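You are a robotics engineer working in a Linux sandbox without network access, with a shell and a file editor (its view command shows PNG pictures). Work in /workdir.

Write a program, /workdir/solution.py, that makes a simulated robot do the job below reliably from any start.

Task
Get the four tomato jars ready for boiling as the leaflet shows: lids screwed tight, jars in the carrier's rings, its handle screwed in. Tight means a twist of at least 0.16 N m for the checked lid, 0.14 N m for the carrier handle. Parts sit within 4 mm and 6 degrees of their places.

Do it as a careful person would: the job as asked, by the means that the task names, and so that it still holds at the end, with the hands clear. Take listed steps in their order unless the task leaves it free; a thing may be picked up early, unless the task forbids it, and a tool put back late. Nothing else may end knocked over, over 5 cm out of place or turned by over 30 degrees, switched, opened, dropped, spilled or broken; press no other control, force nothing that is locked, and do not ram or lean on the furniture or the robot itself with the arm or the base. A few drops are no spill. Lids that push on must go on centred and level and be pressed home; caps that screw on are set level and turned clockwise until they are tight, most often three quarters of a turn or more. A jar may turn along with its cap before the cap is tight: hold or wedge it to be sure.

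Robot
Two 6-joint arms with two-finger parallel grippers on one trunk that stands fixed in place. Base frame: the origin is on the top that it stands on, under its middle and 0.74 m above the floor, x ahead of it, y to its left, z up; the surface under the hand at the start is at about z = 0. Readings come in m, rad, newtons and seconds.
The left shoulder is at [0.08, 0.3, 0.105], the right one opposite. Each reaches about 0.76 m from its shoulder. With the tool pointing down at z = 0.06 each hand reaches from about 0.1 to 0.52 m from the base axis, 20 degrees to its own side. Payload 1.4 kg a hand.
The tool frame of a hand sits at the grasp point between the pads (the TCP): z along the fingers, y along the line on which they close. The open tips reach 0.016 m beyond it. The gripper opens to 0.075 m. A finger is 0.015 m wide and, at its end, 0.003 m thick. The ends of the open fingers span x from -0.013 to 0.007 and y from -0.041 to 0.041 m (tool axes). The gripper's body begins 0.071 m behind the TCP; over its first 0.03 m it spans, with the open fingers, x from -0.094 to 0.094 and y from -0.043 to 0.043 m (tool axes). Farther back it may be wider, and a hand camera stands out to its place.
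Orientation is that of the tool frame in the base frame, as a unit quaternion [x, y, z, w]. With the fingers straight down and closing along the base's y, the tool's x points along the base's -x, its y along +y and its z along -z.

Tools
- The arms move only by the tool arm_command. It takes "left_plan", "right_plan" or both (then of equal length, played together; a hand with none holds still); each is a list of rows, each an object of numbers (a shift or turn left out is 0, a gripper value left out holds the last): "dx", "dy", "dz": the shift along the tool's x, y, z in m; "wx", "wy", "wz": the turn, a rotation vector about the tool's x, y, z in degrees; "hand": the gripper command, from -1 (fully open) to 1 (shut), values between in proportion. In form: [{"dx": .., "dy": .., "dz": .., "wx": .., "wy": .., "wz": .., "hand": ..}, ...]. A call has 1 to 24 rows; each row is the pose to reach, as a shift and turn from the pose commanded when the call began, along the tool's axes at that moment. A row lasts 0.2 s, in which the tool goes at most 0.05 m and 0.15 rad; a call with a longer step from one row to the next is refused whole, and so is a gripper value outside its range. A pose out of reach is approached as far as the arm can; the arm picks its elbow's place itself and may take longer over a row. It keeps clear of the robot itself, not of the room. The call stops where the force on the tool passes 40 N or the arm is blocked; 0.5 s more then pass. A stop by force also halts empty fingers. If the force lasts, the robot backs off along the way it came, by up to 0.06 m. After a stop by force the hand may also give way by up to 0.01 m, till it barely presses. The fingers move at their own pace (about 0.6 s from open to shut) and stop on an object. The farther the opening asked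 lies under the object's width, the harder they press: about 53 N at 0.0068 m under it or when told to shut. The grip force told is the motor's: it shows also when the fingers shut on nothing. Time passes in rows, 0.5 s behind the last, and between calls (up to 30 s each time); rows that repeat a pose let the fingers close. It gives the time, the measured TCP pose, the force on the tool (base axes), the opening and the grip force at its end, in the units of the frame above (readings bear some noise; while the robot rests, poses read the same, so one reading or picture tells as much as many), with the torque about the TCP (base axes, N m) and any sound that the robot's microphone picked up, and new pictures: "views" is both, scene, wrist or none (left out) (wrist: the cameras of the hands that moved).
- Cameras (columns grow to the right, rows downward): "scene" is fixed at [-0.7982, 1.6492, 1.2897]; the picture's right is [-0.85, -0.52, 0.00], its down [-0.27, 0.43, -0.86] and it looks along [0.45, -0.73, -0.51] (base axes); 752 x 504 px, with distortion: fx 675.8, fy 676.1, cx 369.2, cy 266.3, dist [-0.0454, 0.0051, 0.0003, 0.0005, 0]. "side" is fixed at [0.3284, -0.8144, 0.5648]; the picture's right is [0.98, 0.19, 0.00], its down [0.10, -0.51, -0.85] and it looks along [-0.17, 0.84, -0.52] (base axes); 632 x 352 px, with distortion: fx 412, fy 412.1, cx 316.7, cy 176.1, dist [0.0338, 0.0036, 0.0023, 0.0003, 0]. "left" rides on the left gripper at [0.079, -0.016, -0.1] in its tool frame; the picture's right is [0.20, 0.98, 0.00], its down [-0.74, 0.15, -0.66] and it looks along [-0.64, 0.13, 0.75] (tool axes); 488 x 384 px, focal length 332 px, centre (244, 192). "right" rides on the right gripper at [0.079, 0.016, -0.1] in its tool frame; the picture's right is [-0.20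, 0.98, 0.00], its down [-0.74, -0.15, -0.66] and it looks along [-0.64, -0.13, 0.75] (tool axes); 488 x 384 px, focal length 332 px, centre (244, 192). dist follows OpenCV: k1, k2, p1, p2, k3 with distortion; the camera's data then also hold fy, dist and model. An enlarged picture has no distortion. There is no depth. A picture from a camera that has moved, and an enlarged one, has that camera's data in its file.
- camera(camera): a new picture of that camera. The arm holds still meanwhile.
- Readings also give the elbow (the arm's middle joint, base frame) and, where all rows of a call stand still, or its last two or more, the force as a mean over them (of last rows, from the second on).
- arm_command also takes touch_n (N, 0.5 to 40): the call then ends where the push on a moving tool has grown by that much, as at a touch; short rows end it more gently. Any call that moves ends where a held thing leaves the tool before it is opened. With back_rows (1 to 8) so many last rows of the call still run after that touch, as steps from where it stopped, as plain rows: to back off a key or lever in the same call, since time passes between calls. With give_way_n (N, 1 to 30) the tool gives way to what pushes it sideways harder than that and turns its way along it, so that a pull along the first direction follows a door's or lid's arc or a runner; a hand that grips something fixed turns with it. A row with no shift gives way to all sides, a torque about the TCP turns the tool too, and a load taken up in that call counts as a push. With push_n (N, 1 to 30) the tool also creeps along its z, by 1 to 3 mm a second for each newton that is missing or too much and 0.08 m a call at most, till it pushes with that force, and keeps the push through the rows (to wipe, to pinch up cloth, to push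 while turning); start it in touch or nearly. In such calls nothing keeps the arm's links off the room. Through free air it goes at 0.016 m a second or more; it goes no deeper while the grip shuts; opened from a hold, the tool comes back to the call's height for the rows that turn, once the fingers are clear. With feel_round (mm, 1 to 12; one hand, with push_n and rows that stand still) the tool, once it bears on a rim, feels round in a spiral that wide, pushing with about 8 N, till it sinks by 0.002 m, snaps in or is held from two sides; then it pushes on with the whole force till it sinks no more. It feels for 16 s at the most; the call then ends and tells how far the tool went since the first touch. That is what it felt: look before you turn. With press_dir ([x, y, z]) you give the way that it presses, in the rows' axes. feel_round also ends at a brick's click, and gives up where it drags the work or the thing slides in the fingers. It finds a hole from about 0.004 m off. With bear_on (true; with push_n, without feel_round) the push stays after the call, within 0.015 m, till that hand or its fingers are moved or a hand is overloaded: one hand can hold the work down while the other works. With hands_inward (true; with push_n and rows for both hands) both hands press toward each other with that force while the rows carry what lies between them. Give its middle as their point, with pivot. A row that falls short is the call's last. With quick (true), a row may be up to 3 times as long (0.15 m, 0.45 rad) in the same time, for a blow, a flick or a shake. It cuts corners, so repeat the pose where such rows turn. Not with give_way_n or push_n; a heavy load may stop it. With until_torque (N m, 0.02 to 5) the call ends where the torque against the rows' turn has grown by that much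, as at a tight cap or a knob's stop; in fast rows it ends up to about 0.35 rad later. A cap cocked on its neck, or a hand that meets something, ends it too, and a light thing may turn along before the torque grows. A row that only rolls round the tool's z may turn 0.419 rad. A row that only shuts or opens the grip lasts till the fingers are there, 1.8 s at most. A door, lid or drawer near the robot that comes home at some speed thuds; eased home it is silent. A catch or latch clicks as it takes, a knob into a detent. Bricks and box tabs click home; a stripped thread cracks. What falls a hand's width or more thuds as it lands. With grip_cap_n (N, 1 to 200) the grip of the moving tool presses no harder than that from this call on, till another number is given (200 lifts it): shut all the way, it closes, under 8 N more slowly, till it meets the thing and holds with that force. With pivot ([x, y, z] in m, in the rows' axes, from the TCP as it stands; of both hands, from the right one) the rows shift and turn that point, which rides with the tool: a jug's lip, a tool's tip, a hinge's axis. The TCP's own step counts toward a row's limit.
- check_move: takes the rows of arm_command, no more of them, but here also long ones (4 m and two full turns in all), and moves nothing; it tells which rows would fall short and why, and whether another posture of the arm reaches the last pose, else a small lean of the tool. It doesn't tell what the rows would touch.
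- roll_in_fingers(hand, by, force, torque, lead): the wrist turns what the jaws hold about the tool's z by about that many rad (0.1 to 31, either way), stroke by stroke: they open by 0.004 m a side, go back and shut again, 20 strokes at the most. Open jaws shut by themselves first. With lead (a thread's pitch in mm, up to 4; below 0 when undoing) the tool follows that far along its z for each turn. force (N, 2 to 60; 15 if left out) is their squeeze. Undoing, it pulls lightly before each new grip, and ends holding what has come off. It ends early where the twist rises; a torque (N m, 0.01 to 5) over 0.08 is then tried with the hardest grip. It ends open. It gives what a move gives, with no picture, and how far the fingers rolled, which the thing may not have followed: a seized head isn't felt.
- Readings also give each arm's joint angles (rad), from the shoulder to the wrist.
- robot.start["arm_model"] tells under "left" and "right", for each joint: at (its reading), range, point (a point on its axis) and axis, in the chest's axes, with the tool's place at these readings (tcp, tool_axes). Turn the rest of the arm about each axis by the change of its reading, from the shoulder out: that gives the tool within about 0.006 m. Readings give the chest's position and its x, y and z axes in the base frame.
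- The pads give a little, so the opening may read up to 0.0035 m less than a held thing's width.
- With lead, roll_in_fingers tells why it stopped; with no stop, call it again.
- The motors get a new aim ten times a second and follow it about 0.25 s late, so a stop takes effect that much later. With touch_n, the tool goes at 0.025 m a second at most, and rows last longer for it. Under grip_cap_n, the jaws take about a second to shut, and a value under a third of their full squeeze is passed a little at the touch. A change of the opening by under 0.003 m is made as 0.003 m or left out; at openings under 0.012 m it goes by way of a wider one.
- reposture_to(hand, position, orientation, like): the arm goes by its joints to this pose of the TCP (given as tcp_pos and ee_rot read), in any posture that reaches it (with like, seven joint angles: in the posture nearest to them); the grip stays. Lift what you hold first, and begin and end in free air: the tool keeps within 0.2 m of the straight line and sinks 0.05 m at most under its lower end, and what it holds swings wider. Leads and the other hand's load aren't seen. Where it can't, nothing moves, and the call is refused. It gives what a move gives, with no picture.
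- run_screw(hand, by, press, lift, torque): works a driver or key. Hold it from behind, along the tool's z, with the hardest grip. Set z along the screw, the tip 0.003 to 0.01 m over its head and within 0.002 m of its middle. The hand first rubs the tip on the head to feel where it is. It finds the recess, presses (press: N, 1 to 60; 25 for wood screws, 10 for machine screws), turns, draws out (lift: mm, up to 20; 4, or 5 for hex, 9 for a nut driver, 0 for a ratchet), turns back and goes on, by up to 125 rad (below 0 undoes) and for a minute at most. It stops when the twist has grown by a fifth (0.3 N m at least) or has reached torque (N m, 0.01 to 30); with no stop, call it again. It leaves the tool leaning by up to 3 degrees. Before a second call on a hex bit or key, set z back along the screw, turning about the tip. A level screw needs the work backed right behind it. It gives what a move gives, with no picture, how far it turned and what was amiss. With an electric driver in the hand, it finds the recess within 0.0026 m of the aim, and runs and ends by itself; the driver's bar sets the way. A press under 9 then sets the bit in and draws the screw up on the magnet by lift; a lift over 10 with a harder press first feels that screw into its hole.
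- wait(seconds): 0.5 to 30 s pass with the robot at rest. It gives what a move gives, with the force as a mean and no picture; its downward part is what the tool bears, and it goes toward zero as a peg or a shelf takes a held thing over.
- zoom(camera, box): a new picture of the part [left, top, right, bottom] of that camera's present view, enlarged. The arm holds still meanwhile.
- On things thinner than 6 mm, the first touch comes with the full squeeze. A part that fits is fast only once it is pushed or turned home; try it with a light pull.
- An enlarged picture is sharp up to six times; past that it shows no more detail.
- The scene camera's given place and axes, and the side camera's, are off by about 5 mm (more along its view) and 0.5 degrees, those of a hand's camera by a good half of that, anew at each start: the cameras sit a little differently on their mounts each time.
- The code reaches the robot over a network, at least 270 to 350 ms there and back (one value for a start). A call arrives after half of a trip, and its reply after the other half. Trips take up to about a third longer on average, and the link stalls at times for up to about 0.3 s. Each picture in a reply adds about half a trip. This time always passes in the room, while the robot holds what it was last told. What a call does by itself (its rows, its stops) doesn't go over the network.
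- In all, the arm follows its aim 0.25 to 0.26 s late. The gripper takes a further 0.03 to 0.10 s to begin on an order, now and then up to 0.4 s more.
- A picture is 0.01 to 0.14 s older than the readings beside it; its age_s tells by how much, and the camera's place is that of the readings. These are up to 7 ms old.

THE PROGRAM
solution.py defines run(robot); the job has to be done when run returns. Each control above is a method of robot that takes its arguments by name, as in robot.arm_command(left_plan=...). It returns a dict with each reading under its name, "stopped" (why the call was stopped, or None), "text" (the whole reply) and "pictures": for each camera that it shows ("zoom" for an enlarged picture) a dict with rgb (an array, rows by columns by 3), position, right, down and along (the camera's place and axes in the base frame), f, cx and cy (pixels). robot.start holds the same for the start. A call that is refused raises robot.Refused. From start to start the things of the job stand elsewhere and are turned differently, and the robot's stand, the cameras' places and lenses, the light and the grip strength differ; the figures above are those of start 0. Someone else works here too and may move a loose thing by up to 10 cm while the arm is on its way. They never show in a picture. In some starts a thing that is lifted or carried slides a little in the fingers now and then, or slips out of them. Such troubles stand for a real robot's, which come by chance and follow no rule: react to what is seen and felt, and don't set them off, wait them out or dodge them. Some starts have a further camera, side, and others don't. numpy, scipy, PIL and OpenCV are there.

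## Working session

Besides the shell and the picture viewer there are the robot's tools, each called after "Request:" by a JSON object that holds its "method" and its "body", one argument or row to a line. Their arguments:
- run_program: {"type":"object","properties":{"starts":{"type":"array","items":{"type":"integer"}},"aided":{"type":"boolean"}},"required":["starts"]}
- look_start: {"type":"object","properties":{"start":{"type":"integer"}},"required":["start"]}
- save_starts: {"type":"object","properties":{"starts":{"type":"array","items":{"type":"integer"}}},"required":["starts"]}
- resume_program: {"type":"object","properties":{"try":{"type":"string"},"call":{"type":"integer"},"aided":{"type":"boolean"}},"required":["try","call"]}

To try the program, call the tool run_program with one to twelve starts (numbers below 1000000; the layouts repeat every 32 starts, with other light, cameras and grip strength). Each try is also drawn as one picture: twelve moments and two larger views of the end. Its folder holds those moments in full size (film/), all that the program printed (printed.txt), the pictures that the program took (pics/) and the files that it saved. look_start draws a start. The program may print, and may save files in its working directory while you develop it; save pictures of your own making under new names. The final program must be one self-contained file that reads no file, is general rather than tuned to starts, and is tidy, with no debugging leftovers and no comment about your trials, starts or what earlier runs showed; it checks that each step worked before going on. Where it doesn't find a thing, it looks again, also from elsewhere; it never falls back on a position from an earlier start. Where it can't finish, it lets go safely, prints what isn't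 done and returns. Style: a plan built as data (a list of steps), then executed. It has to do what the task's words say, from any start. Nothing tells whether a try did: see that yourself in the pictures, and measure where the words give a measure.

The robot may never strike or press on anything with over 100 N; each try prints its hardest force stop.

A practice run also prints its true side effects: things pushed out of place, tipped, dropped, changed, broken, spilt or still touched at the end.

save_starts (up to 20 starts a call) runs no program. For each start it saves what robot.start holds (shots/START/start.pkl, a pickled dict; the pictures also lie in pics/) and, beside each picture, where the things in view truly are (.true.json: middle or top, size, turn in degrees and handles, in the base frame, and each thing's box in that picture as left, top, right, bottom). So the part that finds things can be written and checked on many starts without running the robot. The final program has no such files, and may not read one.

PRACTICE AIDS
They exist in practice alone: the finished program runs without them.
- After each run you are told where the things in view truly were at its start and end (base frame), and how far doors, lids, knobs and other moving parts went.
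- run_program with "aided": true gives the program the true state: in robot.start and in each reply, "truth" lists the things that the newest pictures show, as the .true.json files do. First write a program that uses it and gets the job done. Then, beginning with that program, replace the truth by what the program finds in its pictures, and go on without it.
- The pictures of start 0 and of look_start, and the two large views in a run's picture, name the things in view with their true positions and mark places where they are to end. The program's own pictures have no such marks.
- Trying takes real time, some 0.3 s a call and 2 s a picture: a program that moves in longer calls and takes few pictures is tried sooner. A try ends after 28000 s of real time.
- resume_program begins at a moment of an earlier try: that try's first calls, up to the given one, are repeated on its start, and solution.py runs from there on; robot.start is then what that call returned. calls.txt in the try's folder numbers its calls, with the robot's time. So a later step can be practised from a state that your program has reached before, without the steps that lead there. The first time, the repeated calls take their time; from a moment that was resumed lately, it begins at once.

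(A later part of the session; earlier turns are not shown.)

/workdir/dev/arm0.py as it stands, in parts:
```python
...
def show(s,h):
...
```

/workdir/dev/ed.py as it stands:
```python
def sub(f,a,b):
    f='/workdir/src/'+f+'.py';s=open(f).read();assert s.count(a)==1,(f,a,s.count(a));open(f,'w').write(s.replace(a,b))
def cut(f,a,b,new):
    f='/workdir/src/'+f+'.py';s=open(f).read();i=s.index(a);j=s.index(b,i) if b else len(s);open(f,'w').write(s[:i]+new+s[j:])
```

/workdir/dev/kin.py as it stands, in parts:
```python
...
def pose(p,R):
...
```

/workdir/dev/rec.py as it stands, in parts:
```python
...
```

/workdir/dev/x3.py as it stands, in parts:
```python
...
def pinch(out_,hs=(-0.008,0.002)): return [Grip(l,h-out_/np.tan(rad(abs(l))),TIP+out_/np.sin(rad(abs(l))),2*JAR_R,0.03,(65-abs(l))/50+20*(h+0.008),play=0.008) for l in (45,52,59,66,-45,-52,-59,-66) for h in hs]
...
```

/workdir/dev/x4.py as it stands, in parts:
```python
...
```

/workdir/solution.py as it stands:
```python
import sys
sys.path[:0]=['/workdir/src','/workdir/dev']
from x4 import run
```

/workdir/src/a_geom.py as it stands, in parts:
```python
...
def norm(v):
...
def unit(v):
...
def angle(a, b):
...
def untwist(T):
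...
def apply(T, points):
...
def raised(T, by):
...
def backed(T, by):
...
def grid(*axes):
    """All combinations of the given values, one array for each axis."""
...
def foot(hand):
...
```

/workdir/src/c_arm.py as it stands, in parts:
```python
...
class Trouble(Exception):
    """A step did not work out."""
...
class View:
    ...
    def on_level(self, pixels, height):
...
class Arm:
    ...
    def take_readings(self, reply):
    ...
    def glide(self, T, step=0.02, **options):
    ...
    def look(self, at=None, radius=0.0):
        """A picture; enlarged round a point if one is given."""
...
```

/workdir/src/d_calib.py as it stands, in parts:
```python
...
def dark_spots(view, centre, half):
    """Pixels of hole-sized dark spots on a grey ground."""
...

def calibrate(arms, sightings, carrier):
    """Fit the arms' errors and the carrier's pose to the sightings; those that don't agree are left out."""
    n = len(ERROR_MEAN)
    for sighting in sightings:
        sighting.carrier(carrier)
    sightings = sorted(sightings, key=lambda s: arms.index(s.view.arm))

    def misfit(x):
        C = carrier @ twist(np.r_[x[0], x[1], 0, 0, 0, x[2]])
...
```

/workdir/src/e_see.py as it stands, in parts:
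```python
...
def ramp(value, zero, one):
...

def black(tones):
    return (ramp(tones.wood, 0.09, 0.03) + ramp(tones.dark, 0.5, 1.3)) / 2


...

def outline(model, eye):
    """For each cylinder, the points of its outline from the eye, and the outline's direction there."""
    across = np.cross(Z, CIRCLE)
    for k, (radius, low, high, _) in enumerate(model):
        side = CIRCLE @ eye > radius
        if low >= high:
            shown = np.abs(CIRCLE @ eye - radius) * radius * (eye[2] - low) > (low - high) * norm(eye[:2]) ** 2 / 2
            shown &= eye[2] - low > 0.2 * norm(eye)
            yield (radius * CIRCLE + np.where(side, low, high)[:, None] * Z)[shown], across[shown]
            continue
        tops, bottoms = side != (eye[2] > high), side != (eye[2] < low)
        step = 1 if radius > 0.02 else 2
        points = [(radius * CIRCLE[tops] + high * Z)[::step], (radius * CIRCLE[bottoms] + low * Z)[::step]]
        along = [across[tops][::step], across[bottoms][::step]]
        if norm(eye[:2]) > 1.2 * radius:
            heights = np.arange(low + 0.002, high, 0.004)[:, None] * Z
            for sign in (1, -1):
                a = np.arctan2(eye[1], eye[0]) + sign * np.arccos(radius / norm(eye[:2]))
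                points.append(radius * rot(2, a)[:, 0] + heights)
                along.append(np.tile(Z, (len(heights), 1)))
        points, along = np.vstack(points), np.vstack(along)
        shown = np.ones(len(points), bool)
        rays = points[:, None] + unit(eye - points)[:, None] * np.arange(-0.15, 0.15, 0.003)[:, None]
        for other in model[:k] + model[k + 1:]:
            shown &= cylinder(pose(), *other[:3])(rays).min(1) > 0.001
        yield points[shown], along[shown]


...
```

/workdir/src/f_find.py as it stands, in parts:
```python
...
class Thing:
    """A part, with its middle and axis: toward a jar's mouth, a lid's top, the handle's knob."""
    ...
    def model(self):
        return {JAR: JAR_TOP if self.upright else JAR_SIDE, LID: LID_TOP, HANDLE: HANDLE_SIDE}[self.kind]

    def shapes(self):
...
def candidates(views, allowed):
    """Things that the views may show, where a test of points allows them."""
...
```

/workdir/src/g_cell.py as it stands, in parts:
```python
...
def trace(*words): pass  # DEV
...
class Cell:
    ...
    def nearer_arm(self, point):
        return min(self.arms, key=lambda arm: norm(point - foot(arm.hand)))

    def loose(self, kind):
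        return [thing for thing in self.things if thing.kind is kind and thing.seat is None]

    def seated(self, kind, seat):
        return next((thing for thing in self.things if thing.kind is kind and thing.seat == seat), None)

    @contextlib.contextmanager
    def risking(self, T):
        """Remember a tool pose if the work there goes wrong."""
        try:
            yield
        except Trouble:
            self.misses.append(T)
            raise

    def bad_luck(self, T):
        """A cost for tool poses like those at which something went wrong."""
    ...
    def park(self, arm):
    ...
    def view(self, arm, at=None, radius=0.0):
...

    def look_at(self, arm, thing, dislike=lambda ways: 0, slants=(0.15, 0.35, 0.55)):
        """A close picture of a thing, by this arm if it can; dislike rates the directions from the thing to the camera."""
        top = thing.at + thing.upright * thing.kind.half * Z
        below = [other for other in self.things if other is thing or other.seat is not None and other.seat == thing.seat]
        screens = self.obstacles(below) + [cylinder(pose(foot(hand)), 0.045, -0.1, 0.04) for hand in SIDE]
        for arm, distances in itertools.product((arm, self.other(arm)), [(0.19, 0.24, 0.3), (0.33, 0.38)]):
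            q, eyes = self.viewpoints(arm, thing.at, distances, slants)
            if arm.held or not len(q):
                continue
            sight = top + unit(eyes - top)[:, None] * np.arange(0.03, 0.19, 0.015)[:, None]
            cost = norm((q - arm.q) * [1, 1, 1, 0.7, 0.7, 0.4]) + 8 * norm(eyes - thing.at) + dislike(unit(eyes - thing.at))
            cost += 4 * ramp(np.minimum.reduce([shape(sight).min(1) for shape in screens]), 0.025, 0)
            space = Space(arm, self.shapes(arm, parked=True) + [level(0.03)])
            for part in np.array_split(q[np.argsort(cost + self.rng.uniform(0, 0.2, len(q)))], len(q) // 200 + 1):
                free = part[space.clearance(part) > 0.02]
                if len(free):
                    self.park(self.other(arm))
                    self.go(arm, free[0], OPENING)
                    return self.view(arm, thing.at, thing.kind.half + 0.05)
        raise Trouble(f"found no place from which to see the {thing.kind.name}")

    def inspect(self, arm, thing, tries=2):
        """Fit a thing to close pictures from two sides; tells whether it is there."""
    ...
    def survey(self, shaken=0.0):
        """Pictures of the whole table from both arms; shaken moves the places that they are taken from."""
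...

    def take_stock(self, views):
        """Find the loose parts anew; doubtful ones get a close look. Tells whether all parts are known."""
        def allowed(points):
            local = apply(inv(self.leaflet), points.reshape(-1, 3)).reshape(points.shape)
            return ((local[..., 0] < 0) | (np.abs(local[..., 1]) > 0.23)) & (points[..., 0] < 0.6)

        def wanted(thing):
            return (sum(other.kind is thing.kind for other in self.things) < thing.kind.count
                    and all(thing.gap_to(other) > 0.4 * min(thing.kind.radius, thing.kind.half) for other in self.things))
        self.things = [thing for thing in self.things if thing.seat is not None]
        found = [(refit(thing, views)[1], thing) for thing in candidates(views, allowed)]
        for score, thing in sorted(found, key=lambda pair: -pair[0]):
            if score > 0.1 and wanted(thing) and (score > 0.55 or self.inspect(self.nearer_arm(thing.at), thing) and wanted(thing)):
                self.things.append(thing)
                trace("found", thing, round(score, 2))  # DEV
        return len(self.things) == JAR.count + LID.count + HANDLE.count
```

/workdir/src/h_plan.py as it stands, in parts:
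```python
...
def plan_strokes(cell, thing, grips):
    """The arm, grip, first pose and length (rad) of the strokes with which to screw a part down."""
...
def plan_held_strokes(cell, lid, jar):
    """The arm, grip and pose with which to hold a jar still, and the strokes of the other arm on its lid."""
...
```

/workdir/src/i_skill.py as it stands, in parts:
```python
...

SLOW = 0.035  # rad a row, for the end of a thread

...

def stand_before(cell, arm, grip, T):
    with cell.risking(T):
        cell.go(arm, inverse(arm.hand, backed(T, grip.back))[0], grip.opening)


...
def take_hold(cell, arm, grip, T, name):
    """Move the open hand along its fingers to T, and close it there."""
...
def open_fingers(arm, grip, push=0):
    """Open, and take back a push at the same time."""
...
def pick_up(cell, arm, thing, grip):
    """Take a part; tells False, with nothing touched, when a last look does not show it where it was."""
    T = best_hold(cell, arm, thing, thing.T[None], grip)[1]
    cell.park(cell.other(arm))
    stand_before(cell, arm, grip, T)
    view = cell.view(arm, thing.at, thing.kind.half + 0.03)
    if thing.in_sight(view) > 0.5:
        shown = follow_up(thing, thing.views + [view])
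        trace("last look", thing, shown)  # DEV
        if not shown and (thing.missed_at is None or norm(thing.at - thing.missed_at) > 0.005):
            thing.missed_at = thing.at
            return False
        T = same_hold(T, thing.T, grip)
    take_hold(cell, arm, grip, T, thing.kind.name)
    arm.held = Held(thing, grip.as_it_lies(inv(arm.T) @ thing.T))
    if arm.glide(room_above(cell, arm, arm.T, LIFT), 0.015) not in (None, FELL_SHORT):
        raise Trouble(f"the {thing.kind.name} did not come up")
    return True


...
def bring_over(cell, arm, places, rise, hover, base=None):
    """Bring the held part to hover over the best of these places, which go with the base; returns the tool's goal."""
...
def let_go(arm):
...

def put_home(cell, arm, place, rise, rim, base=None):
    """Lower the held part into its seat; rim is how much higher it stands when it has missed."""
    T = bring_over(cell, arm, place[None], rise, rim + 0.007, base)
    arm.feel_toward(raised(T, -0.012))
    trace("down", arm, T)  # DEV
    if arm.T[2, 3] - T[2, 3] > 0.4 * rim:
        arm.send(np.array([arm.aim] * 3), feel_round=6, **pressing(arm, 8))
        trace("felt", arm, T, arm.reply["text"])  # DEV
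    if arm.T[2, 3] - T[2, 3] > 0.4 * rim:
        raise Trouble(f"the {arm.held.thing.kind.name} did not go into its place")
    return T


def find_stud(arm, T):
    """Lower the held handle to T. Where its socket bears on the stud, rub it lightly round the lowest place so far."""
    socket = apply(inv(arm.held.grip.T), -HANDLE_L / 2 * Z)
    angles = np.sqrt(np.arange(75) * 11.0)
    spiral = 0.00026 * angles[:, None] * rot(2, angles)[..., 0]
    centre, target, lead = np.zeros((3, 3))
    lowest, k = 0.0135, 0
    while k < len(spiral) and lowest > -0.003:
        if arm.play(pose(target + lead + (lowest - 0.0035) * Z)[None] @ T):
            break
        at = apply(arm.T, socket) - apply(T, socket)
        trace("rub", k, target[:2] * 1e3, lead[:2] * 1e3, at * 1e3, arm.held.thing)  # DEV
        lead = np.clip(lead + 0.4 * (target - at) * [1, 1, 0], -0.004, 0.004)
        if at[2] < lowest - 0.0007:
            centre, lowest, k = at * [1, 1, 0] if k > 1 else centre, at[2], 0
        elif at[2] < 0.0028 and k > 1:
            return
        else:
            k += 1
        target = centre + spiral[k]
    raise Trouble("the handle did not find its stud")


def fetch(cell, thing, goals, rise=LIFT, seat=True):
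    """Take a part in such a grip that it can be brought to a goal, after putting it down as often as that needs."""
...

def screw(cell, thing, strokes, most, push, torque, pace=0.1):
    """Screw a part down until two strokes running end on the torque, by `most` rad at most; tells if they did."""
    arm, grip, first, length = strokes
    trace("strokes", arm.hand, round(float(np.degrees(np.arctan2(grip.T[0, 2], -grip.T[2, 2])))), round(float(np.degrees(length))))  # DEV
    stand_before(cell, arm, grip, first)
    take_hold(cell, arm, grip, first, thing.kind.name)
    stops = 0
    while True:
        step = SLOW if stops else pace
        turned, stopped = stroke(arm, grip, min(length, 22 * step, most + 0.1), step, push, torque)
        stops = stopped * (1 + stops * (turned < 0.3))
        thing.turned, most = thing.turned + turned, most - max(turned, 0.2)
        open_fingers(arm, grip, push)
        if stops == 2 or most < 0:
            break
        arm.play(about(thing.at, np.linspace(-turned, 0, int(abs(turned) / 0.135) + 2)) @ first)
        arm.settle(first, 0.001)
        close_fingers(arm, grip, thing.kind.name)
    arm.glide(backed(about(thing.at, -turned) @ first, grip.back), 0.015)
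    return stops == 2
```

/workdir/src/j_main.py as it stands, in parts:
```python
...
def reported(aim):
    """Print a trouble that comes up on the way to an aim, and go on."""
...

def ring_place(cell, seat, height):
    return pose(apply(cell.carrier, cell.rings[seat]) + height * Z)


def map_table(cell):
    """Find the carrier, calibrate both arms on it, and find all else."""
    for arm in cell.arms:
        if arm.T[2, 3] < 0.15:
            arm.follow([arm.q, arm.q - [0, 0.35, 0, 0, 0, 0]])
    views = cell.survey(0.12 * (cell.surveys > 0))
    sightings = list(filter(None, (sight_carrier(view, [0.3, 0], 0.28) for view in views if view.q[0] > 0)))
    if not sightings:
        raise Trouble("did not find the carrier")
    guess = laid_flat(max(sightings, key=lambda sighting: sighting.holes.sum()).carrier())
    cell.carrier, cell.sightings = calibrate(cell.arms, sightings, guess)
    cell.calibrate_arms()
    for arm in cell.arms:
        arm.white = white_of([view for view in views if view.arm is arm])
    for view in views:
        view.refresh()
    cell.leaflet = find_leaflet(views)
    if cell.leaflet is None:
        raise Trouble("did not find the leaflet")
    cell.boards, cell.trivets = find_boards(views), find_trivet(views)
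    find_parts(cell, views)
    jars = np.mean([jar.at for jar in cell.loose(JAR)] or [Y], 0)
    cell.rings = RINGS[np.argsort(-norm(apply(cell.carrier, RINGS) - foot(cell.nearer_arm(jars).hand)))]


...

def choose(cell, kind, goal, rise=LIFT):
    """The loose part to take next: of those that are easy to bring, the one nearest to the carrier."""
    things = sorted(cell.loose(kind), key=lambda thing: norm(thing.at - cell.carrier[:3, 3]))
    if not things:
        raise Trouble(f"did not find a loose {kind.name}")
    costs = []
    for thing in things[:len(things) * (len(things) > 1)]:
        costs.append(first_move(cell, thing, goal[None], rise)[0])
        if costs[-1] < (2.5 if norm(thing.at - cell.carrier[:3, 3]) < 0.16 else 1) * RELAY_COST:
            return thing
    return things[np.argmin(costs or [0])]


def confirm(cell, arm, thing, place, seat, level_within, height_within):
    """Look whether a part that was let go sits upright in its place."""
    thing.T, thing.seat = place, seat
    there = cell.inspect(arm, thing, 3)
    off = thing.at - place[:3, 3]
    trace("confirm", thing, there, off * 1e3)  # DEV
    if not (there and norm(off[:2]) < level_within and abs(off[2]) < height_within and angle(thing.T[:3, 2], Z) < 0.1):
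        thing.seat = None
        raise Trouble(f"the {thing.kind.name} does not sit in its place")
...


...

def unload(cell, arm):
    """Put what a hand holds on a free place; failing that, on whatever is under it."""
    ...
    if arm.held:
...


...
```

View /workdir/v/a.png

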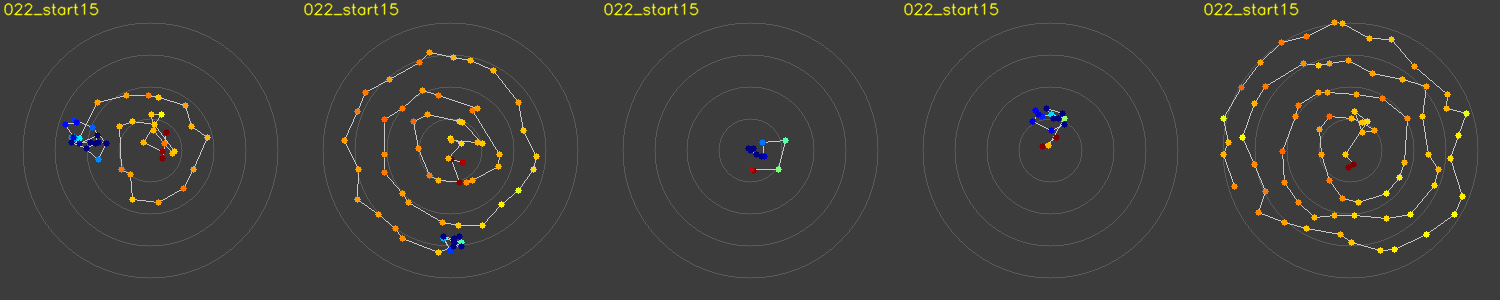

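```bash
cd /workdir/dev && python3 - <<'E'
from ed import *
sub('i_skill','''    spiral = 0.00026 * angles[:, None] * rot(2, angles)[..., 0]
''','''    spiral = np.vstack([sign * 0.00026 * angles[:, None] * rot(2, angles)[..., 0] for sign in (1, -1)])
''')
sub('i_skill','while k < len(spiral) and lowest','while k < len(spiral) - 1 and lowest')
sub('i_skill','elif at[2] < 0.0028 and k > 1:','elif at[2] < 0.0028 and k > 1 + 2500 * at[2]:')
sub('e_see','''

def outline(''','''KNOB_TOP = [(0.0152, 0.044, 0.068, dark)]


def outline(''')
sub('e_see','''def black(tones):
    return (ramp(tones.wood, 0.09, 0.03) + ramp(tones.dark, 0.5, 1.3)) / 2
''','''def dark(tones):
    return ramp(tones.dark, 0.5, 1.3)


def black(tones):
    return (ramp(tones.wood, 0.09, 0.03) + dark(tones)) / 2
''')
sub('f_find','''        return {JAR: JAR_TOP if self.upright else JAR_SIDE, LID: LID_TOP, HANDLE: HANDLE_SIDE}[self.kind]
''','''        lying, standing = {JAR: (JAR_SIDE, JAR_TOP), LID: (LID_TOP, LID_TOP), HANDLE: (HANDLE_SIDE, KNOB_TOP)}[self.kind]
        return standing if self.upright else lying
''')
sub('d_calib','''def calibrate(''','''def track_carrier(view, carrier):
    """The carrier's pose after a small shift, from the holes of its empty rings; None if they don't show."""
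    spots = dark_spots(view, carrier[:3, 3], 0.11)
    if len(spots) < 5:
        return None
    tree = cKDTree(view.on_level(spots, PLATE_H))
    for step in (0.002, 0.0004):
        x, y, arc = grid(*[step * np.arange(-8, 9)] * 3)
        options = carrier @ pose(np.column_stack([x, y, 0 * x]), rot(2, arc / 0.06))
        votes = np.exp(-(tree.query(apply(options, HOLES))[0] / (step + 0.0015)) ** 2).sum(1) - 20 * np.abs(arc)
        carrier = options[votes.argmax()]
    return carrier if votes.max() > 4.5 else None


def calibrate(''')
sub('g_cell','''    def look_at(self, arm, thing, dislike=lambda ways: 0, slants=(0.15, 0.35, 0.55)):''','''    def look_at(self, arm, thing, dislike=lambda ways: 0, slants=(0.15, 0.35, 0.55), around=0.05):''')
sub('g_cell','thing.kind.half + 0.05)','thing.kind.half + around)')
sub('g_cell','''    def take_stock(self, views):
        """Find the loose parts anew; doubtful ones get a close look. Tells whether all parts are known."""''','''    def take_stock(self, views, likely):
        """Find the loose parts anew, also at likely places; doubtful ones get a close look. Tells whether all are known."""''')
sub('g_cell','''for thing in candidates(views, allowed)]''','''for thing in candidates(views, allowed) + [Thing(*pair) for pair in likely]]''')
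cut('j_main','JAR_Z =','\n\n@contextlib','''SET_HEIGHT = {JAR: PLATE_H + JAR_H / 2, LID: 0.091, HANDLE: 0.084}
TIGHT_HEIGHT = {LID: 0.087, HANDLE: 0.078}
LID_TURN, HANDLE_TURN = rad(280), rad(8 * 360)
LID_TORQUE, HANDLE_TORQUE = 0.3, 0.25  # N m, with a margin for the friction of the joints
STUD = "stud"
TRIES = 4
''')
cut('j_main','def ring_place','def map_table','''def seat_pose(cell, kind, seat):
    """Where a part is when it has just been set in its place."""
    if kind is LID:
        under = cell.seated(JAR, seat).at
    else:
        under = apply(cell.carrier, cell.rings[seat] if kind is JAR else np.zeros(3))
    return pose([*under[:2], SET_HEIGHT[kind]])


def open_seats(cell):
    """The kinds and seats that could take a part now."""
    seats = [(LID if cell.seated(JAR, k) else JAR, k) for k in range(len(RINGS)) if not cell.seated(LID, k)]
    return seats or [(HANDLE, STUD)] * (not cell.seated(HANDLE, STUD))


''')
cut('j_main','''    find_parts(cell, views)
    jars =''','def choose','''    cell.rings = RINGS[np.argsort(-norm(apply(cell.carrier, RINGS) - foot("left")))]
    find_parts(cell, views)


def find_parts(cell, views):
    """Find the loose parts in these pictures; while some are missing, in new ones from other places."""
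    likely = [(kind, seat_pose(cell, kind, seat)) for kind, seat in open_seats(cell)]
    try:
        for shaken in (0.12, 0.2, None):
            if cell.take_stock(views, likely) or shaken is None:
                break
            views = cell.survey(shaken)
    finally:
        cell.mapped = True
    for kind, seat in open_seats(cell):
        for thing in cell.loose(kind):
            if norm(thing.at - seat_pose(cell, kind, seat)[:3, 3]) < 0.012:
                with reported(f"see if the {kind.name} has got to its place"):
                    confirm(cell, cell.nearer_arm(thing.at), thing, seat)


''')
cut('j_main','def confirm','def unload','''def confirm(cell, arm, thing, seat):
    """Look whether a part that was let go sits upright in its place."""
    place = seat_pose(cell, thing.kind, seat)
    thing.T, thing.seat = place, seat
    there = False
    try:
        seen = cell.inspect(arm, thing, 3)
        off = thing.at - place[:3, 3]
        there = (seen and norm(off[:2]) < (0.009 if thing.kind is HANDLE else 0.005) and angle(thing.T[:3, 2], Z) < 0.1
                 and -0.009 < off[2] < (0.008 if thing.kind is JAR else 0.004))
        trace("confirm", thing, seen, there, off * 1e3)  # DEV
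    finally:
        thing.seat = seat if there else None
    if not there:
        raise Trouble(f"the {thing.kind.name} does not sit in its place")
    thing.T = pose([*thing.at[:2], place[2, 3]])


def look_again(cell, arm, thing):
    """Measure anew where a seated part is, with the jar under a lid; returns the height that it was seen at, or None."""
    stack = [(other, other.at[2]) for other in cell.things if other.seat == thing.seat]
    height = thing.at[2] if cell.inspect(arm, thing, 3) else None
    trace("again", thing, height is not None)  # DEV
    for other, z in stack:
        other.T = pose([*thing.at[:2], z])
    return height


def look_at_ring(cell, seat):
    """Follow the carrier, should it have shifted, by the holes in an empty ring."""
    ring = Thing(LID, raised(seat_pose(cell, JAR, seat), -JAR_H / 2))
    carrier = track_carrier(cell.look_at(cell.nearer_arm(ring.at), ring, slants=(0.05, 0.15, 0.3), around=0.09), cell.carrier)
    trace("ring", None if carrier is None else untwist(inv(cell.carrier) @ carrier)[[0, 1, 5]] * [1e3, 1e3, 57])  # DEV
    if carrier is not None:
        for thing in cell.things:
            if thing.seat is not None:
                thing.T = pose(apply(carrier @ inv(cell.carrier), thing.at))
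        cell.carrier = carrier


def seat_jar(cell, seat):
    look_at_ring(cell, seat)
    place = seat_pose(cell, JAR, seat)
    arm = fetch(cell, choose(cell, JAR, place), place[None])
    put_home(cell, arm, place, RING_TOP - PLATE_H)
    confirm(cell, arm, let_go(arm), seat)


def set_lid(cell, seat):
    jar = cell.seated(JAR, seat)
    lid = choose(cell, LID, seat_pose(cell, LID, seat))
    look_again(cell, cell.nearer_arm(lid.at), jar)
    place = seat_pose(cell, LID, seat)
    arm = fetch(cell, lid, place[None])
    put_home(cell, arm, place, 0.006, jar)
    confirm(cell, arm, let_go(arm), seat)


def run_lid_down(cell, seat):
    """Pressed down, the jar stays still until the lid is nearly tight."""
    lid = cell.seated(LID, seat)
    lid.T = pose([*lid.at[:2], TIGHT_HEIGHT[LID]])
    arm = plan_strokes(cell, lid, LID_TURNS)[0]
    look_again(cell, arm, lid)
    screw(cell, lid, plan_strokes(cell, lid, LID_TURNS), LID_TURN - lid.turned, 20, 0.16)
    lid.down = True


def tighten_lid(cell, seat):
    """One hand holds the jar while the other turns the lid."""
    lid, jar = cell.seated(LID, seat), cell.seated(JAR, seat)
    look_again(cell, cell.nearer_arm(lid.at), lid)
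    (helper, pinch, T), strokes = plan_held_strokes(cell, lid, jar)
    stand_before(cell, helper, pinch, T)
    take_hold(cell, helper, pinch, T, "jar")
    trace("pinched", jar, np.array([-unit(helper.T[:3, 2] * [1, 1, 0]) @ (helper.T - T)[:3, 3]]) * 1e3)  # DEV
    with cell.risking(T):
        tight = screw(cell, lid, strokes, 2 * np.pi, 8, LID_TORQUE, helper)
    cell.park(cell.other(helper))
    open_fingers(helper, pinch)
    helper.glide(backed(T, pinch.back), 0.015)
    check_tight(cell, cell.other(helper), lid, tight)


def check_tight(cell, arm, thing, tight):
    """A part is tight if the torque ended its turning, and it is seen to be down on its seat."""
    if not tight:
        raise Trouble(f"the {thing.kind.name} turns on and on")
    height = look_again(cell, arm, thing)
    if height is None or height > TIGHT_HEIGHT[thing.kind] + 0.003:
        raise Trouble(f"the {thing.kind.name} is not seen to be screwed home")
    thing.tight = True


def set_handle(cell, seat):
    rise, lids = 0.095, [cell.seated(LID, k) for k in range(len(RINGS))]
    handle = choose(cell, HANDLE, seat_pose(cell, HANDLE, seat), rise)
    for lid in lids:
        look_again(cell, cell.nearer_arm(handle.at), lid)
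    cell.carrier = pose(np.mean([lid.at for lid in lids], 0) * [1, 1, 0], cell.carrier[:3, :3])
    places = seat_pose(cell, HANDLE, seat)[None]
    arm = fetch(cell, handle, places, rise)
    find_stud(arm, bring_over(cell, arm, places, rise, 0.015))
    confirm(cell, arm, let_go(arm), seat)


def tighten_handle(cell, seat):
    handle = cell.seated(HANDLE, seat)
    handle.T = pose([*handle.at[:2], (SET_HEIGHT[HANDLE] + TIGHT_HEIGHT[HANDLE]) / 2])
    arm = plan_strokes(cell, handle, KNOB_TURNS)[0]
    look_again(cell, arm, handle)
    check_tight(cell, arm, handle, screw(cell, handle, plan_strokes(cell, handle, KNOB_TURNS), HANDLE_TURN, 5, HANDLE_TORQUE))


''')
sub('i_skill','''def put_home(cell, arm, place, rise, rim, base=None):''','''def put_home(cell, arm, place, rim, base=None):''')
sub('i_skill','''place[None], rise, rim + 0.007, base)''','''place[None], LIFT, rim + 0.007, base)''')
sub('i_skill','''did not go into its place")
    return T
''','''did not go into its place")
''')
sub('i_skill','''def stand_before(cell, arm, grip, T):
''','''def stand_before(cell, arm, grip, T, alone=True):
    if alone:
        cell.park(cell.other(arm))
''')
sub('i_skill','''    cell.park(cell.other(arm))
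    stand_before(cell, arm, grip, T)
''','''    stand_before(cell, arm, grip, T)
''')
sub('i_skill','''def screw(cell, thing, strokes, most, push, torque, pace=0.1):''','''def screw(cell, thing, strokes, most, push, torque, helper=None):''')
sub('i_skill','''    stand_before(cell, arm, grip, first)
''','''    stand_before(cell, arm, grip, first, not helper)
''')
sub('i_skill','''SLOW if stops else pace''','''SLOW if stops or helper else FAST''')
sub('i_skill','''        open_fingers(arm, grip, push)
''','''        open_fingers(arm, grip, push)
        if helper:
            helper.take_readings(arm.reply)
            if helper.width < 2 * JAR_R - 0.007:
                raise Trouble("the jar slipped out of the fingers that held it still")
''')
sub('i_skill','SLOW = 0.035  # rad a row, for the end of a thread','FAST, SLOW = 0.1, 0.035  # rad a row, along a thread and at its end')
E
sed -i 's/from x4 import/from devrun import/' ../solution.py; cd ../src && python3 -c "import j_main" && python3 -m pyflakes *.py 2>/dev/null | grep -v "may be undefined\|unable to detect" | head
```

```text
(no output)
```

Request:
{"method": "run_program", "body": {
  "starts": [15,8,17,20],
  "aided": true
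}}

```text
start 15: the program ran to its end; ended at 2366 s after 1273 calls; force stops 0; side effects: none; picture: runs/023_start15/film.png
truly, at the start (base frame, m): jar carrier middle [0.285, 0.069, 0.016], turned 99.0 degrees; tomato jar middle [0.221, 0.398, 0.051], turned 19.0 degrees; tomato jar middle [0.275, 0.229, 0.051], turned 128.0 degrees; tomato jar middle [0.219, 0.307, 0.051], turned -3.0 degrees; tomato jar middle [0.419, 0.262, 0.051], turned 124.0 degrees; checked lid middle [0.306, -0.192, 0.016], turned -81.0 degrees; checked lid middle [0.231, -0.184, 0.016], turned 176.0 degrees; checked lid middle [0.42, -0.101, 0.016], turned 12.0 degrees; checked lid middle [0.444, -0.243, 0.016], turned 9.0 degrees; carrier handle middle [0.368, -0.229, 0.019], turned -146.0 degrees; jar board middle [0.3, 0.327, 0.005], turned -83.0 degrees; lid board middle [0.346, -0.162, 0.011], turned -93.0 degrees; trivet base middle [0.575, 0.417, 0.011], turned -90.0 degrees; preserves leaflet middle [0.595, 0.077, 0.133], turned -90.0 degrees
truly, at the end (base frame, m): jar carrier middle [0.284, 0.067, 0.016], turned 98.0 degrees; tomato jar middle [0.238, 0.099, 0.05], turned -125.0 degrees; tomato jar middle [0.329, 0.034, 0.05], turned -42.0 degrees; tomato jar middle [0.319, 0.112, 0.05], turned 82.0 degrees; tomato jar middle [0.249, 0.019, 0.05], turned 51.0 degrees; checked lid middle [0.319, 0.112, 0.087], turned 55.0 degrees; checked lid middle [0.249, 0.019, 0.087], turned -90.0 degrees; checked lid middle [0.329, 0.034, 0.087], turned 82.0 degrees; checked lid middle [0.238, 0.099, 0.087], turned 150.0 degrees; carrier handle middle [0.118, -0.144, 0.014], turned 85.0 degrees; jar board middle [0.3, 0.327, 0.005], turned -83.0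 degrees; lid board middle [0.346, -0.162, 0.011], turned -93.0 degrees
Trying to set lid 4 on its jar: the lid is no longer where it was.
Trying to set the handle on its stud: the handle did not find its stud.
Trying to set the handle on its stud: the handle did not find its stud.
Trying to set the handle on its stud: the handle did not find its stud.
Trying to set the handle on its stud: the fingers met something on their way to the handle.
Not done from: set the handle on its stud
t 2366 cpu 116

start 8: the program ran to its end; ended at 2663 s after 1281 calls; force stops 0; side effects: none; picture: runs/023_start8/film.png
truly, at the start (base frame, m): jar carrier middle [0.328, 0.134, 0.016], turned -86.0 degrees; tomato jar middle [0.252, 0.469, 0.051], turned -118.0 degrees; tomato jar middle [0.206, 0.357, 0.051], turned 138.0 degrees; tomato jar middle [0.384, 0.386, 0.051], turned 58.0 degrees; tomato jar middle [0.351, 0.288, 0.051], turned -145.0 degrees; checked lid middle [0.363, -0.22, 0.015], turned -111.0 degrees; checked lid middle [0.151, -0.105, 0.006], turned -136.0 degrees; checked lid middle [0.426, -0.023, 0.016], turned 87.0 degrees; checked lid middle [0.46, -0.186, 0.016], turned 101.0 degrees; carrier handle middle [0.334, -0.01, 0.024], turned 79.0 degrees; jar board middle [0.3, 0.363, 0.005], turned -97.0 degrees; lid board middle [0.346, -0.116, 0.011], turned -86.0 degrees; preserves leaflet middle [0.595, 0.127, 0.133], turned -90.0 degrees; trivet base middle [0.575, 0.467, 0.011], turned -90.0 degrees
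truly, at the end (base frame, m): jar carrier middle [0.339, 0.133, 0.016], turned -80.0 degrees; tomato jar middle [0.291, 0.165, 0.05], turned 18.0 degrees; tomato jar middle [0.37, 0.179, 0.05], turned 161.0 degrees; tomato jar middle [0.308, 0.087, 0.05], turned -47.0 degrees; tomato jar middle [0.386, 0.1, 0.05], turned 162.0 degrees; checked lid middle [0.291, 0.165, 0.087], turned 96.0 degrees; checked lid middle [0.37, 0.179, 0.087], turned -84.0 degrees; checked lid middle [0.386, 0.1, 0.087], turned 169.0 degrees; checked lid middle [0.308, 0.087, 0.087], turned -140.0 degrees; carrier handle middle [0.339, 0.133, 0.078], turned -140.0 degrees; jar board middle [0.3, 0.363, 0.005], turned -97.0 degrees; lid board middle [0.346, -0.116, 0.011], turned -86.0 degrees
Trying to tighten lid 2: the fingers met something on their way to the lid.
Trying to tighten lid 3: the fingers did not close on the jar as they should.
Trying to tighten lid 3: the fingers did not close on the jar as they should.
Trying to tighten lid 3: the fingers did not close on the jar as they should.
Trying to tighten lid 4: the fingers met something on their way to the lid.
Trying to set the handle on its stud: the handle met something on its way down.
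All done.
t 2663 cpu 164

start 17: the program ran to its end; ended at 2310 s after 1190 calls; force stops 0; side effects: none; picture: runs/023_start17/film.png
truly, at the start (base frame, m): jar carrier middle [0.293, -0.087, 0.016], turned 171.0 degrees; tomato jar middle [0.232, 0.234, 0.051], turned 7.0 degrees; tomato jar middle [0.225, 0.1, 0.051], turned 136.0 degrees; tomato jar middle [0.376, 0.214, 0.051], turned 56.0 degrees; tomato jar middle [0.336, 0.088, 0.051], turned 16.0 degrees; checked lid middle [0.245, -0.269, 0.016], turned 92.0 degrees; checked lid middle [0.214, -0.374, 0.016], turned -109.0 degrees; checked lid middle [0.418, -0.289, 0.016], turned 96.0 degrees; checked lid middle [0.448, -0.431, 0.016], turned -91.0 degrees; carrier handle middle [0.383, -0.402, 0.024], turned 11.0 degrees; lid board middle [0.335, -0.342, 0.011], turned -98.0 degrees; jar board middle [0.339, 0.187, 0.005], turned -93.0 degrees; trivet base middle [0.575, 0.267, 0.011], turned -90.0 degrees; preserves leaflet middle [0.601, -0.072, 0.133], turned -90.0 degrees; iron hoop middle [0.275, -0.308, -0.246], turned -90.0 degrees; hoop board middle [0.215, -0.363, -0.26], turned -90.0 degrees
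truly, at the end (base frame, m): jar carrier middle [0.297, -0.088, 0.016], turned 173.0 degrees; tomato jar middle [0.264, -0.044, 0.05], turned 29.0 degrees; tomato jar middle [0.251, -0.124, 0.05], turned 18.0 degrees; tomato jar middle [0.343, -0.055, 0.05], turned -119.0 degrees; tomato jar middle [0.331, -0.134, 0.05], turned -78.0 degrees; checked lid middle [0.331, -0.134, 0.087], turned 6.0 degrees; checked lid middle [0.343, -0.055, 0.087], turned -23.0 degrees; checked lid middle [0.251, -0.124, 0.087], turned -179.0 degrees; checked lid middle [0.264, -0.044, 0.087], turned 108.0 degrees; carrier handle middle [0.297, -0.088, 0.078], turned -168.0 degrees; lid board middle [0.335, -0.342, 0.011], turned -98.0 degrees; jar board middle [0.339, 0.187, 0.005], turned -93.0 degrees
Trying to tighten lid 2: the jar slipped out of the fingers that held it still.
Trying to set the handle on its stud: the handle did not find its stud.
All done.
t 2310 cpu 135

start 20: the program ran to its end; ended at 2138 s after 1001 calls; force stops 0; side effects: none; picture: runs/023_start20/film.png
truly, at the start (base frame, m): jar carrier middle [0.237, -0.098, 0.016], turned -84.0 degrees; tomato jar middle [0.226, 0.243, 0.051], turned 41.0 degrees; tomato jar middle [0.149, 0.028, 0.027], turned 132.0 degrees; tomato jar middle [0.339, 0.339, 0.027], turned 0.0 degrees; tomato jar middle [0.335, 0.201, 0.051], turned 174.0 degrees; checked lid middle [0.202, -0.274, 0.014], turned -20.0 degrees; checked lid middle [0.284, -0.424, 0.016], turned -8.0 degrees; checked lid middle [0.33, -0.287, 0.016], turned 61.0 degrees; checked lid middle [0.432, -0.408, 0.016], turned -77.0 degrees; carrier handle middle [0.423, -0.255, 0.019], turned 159.0 degrees; lid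 board middle [0.34, -0.329, 0.011], turned -89.0 degrees; jar board middle [0.335, 0.177, 0.005], turned -90.0 degrees; trivet base middle [0.575, 0.267, 0.011], turned -90.0 degrees; preserves leaflet middle [0.591, -0.095, 0.133], turned -92.0 degrees
truly, at the end (base frame, m): jar carrier middle [0.234, -0.1, 0.016], turned -84.0 degrees; tomato jar middle [0.27, -0.057, 0.05], turned -80.0 degrees; tomato jar middle [0.279, -0.138, 0.05], turned -73.0 degrees; tomato jar middle [0.191, -0.066, 0.05], turned -61.0 degrees; tomato jar middle [0.199, -0.146, 0.05], turned 97.0 degrees; checked lid middle [0.279, -0.138, 0.087], turned 1.0 degrees; checked lid middle [0.27, -0.057, 0.087], turned 113.0 degrees; checked lid middle [0.199, -0.146, 0.087], turned 8.0 degrees; checked lid middle [0.191, -0.066, 0.087], turned -102.0 degrees; carrier handle middle [0.234, -0.1, 0.078], turned -122.0 degrees; lid board middle [0.34, -0.329, 0.011], turned -89.0 degrees; jar board middle [0.335, 0.177, 0.005], turned -90.0 degrees
Trying to tighten lid 2: found no free way for the right arm.
All done.
t 2137 cpu 181
```

```bash
cd /workdir && ls && wc -l src/*.py && ls runs | tail -20 && cat solution.py && cat dev/devrun.py
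```

```text
dev
mont.py
pics
runs
shots
solution.py
src
start0
tools_dump.py
tools_dump2.py
v
  188 src/a_geom.py
  145 src/b_space.py
  217 src/c_arm.py
  153 src/d_calib.py
  170 src/e_see.py
  210 src/f_find.py
  207 src/g_cell.py
  204 src/h_plan.py
  234 src/i_skill.py
  282 src/j_main.py
 2010 total
013_start8
014_start14
014_start15
014_start22
014_start8
015_start14
015_start15
015_start22
015_start8
016_start15
017_start15
018_start15
019_start15
020_start15
021_start15
022_start15
023_start15
023_start17
023_start20
023_start8
import sys
sys.path[:0]=['/workdir/src','/workdir/dev']
from devrun import run
"""Development only: runs the job with logs, and can go on from a saved step."""
import os,sys,pickle,time,traceback,glob,io
import g_cell,h_plan,i_skill,j_main
from j_main import *
from rec import *
np.set_printoptions(precision=1,suppress=True,linewidth=250)
G={}
NAMES={'JAR':JAR,'LID':LID,'HANDLE':HANDLE}
class P(pickle.Pickler):
    def persistent_id(s,o):
        if isinstance(o,Rec): return 'robot'
        if isinstance(o,Kind): return o.name.upper()
        if isinstance(o,Sighting): return 'none'
class U(pickle.Unpickler):
    def persistent_load(s,k): return G.get('robot') if k=='robot' else NAMES.get(k)
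def true_of(t):
    r=G['robot'];c=[x for x in (r.truth or []) if x['name'].split()[-1]==t.kind.name]
    if not c: return ''
    x=min(c,key=lambda x:norm(t.at-x['centre']));return f" err{(t.at-x['centre'])*1e3} tt{x['tilt']} ty{x['yaw']:.0f}"
def fmt(w,prev):
    if isinstance(w,Thing): return f"{w.kind.name}{(w.at*1e3).round().astype(int)} t{np.degrees(angle(w.T[:3,2],Z)):.0f} h{np.degrees(np.arctan2(w.T[1,2],w.T[0,2])):.0f}"+true_of(w)
    if isinstance(w,Arm): return f"{w.hand[0]}{w.T[:3,3]*1e3} F{w.force} M{w.torque[2]:.2f} w{w.width*1e3:.1f} g{w.grip_force:.0f}"
    if isinstance(w,np.ndarray) and w.shape==(4,4) and isinstance(prev,Arm): return f"off{(prev.T-w)[:3,3]*1e3} {np.degrees(norm(untwist(inv(w)@prev.T)[3:])):.1f}deg"
    if isinstance(w,str) and '\n' in w: return ' | '.join(l for l in w.split('\n') if not l.startswith(('left_','right_','time_s','chest','truth','right joints','left joints')))[:400]
    if isinstance(w,tuple): return ' '.join(str(np.round(np.asarray(x)*1e3).astype(int)) for x in w)
    return str(w)
def trace(*words):
    r=G['robot'];n=G['base']+len(r.log)-1
    note(f"{r.t:6.1f} c{n} v{len(G['views'])}",*[fmt(w,p) for w,p in zip(words,(None,)+words)])
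    if words[0] in('STEP','MARK'):
        with open(f'state_{r.t:.1f}.pkl','wb') as f: P(f).dump((G['cell'],n))
        save()
def save():
    G['robot'].save();pickle.dump(G['views'],open('views.pkl','wb'))
for m in (g_cell,h_plan,i_skill,j_main): m.trace=trace
_view=Cell.view
def view(s,arm,*a):
    v=_view(s,arm,*a);G['views'].append(dict(hand=arm.hand,q=v.q,f=v.f,centre=v.centre,width=v.width,load=v.load,T=v.T,tool=v.tool,white=arm.white,n=len(G['robot'].log)-1,truth=G['robot'].truth,free=cv2.imencode('.png',v.free)[1],jpg=cv2.imencode('.jpg',v.rgb,[1,97,cv2.IMWRITE_JPEG_SAMPLING_FACTOR,cv2.IMWRITE_JPEG_SAMPLING_FACTOR_444])[1]));return v
Cell.view=view
def begin(robot):
    r=G['robot']=Rec(robot);G['views']=[];G['base']=0
    if robot.start.get('time_s',1)==0: cell=Cell(r)
    else:
        no=os.getcwd().split('start')[-1];f=sorted(glob.glob(f"/workdir/runs/*_start{no}/state_{robot.start['time_s']:.1f}.pkl"))[-1]
        cell,G['base']=U(open(f,'rb')).load()
    G['cell']=cell;return cell
def runner(job):
    def run(robot):
        cell=begin(robot)
        try: job(cell)
        except Exception: print(traceback.format_exc()[-600:]);note(traceback.format_exc())
        save();print('t %.0f cpu %.0f'%(G['robot'].t,time.process_time()))
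    return run
@runner
def run(cell):
    remaining=carry_out(cell,make_plan());trace('MARK');clear_hands(cell)
    print("Not done from: "+remaining[0].name if remaining else "All done.")
```

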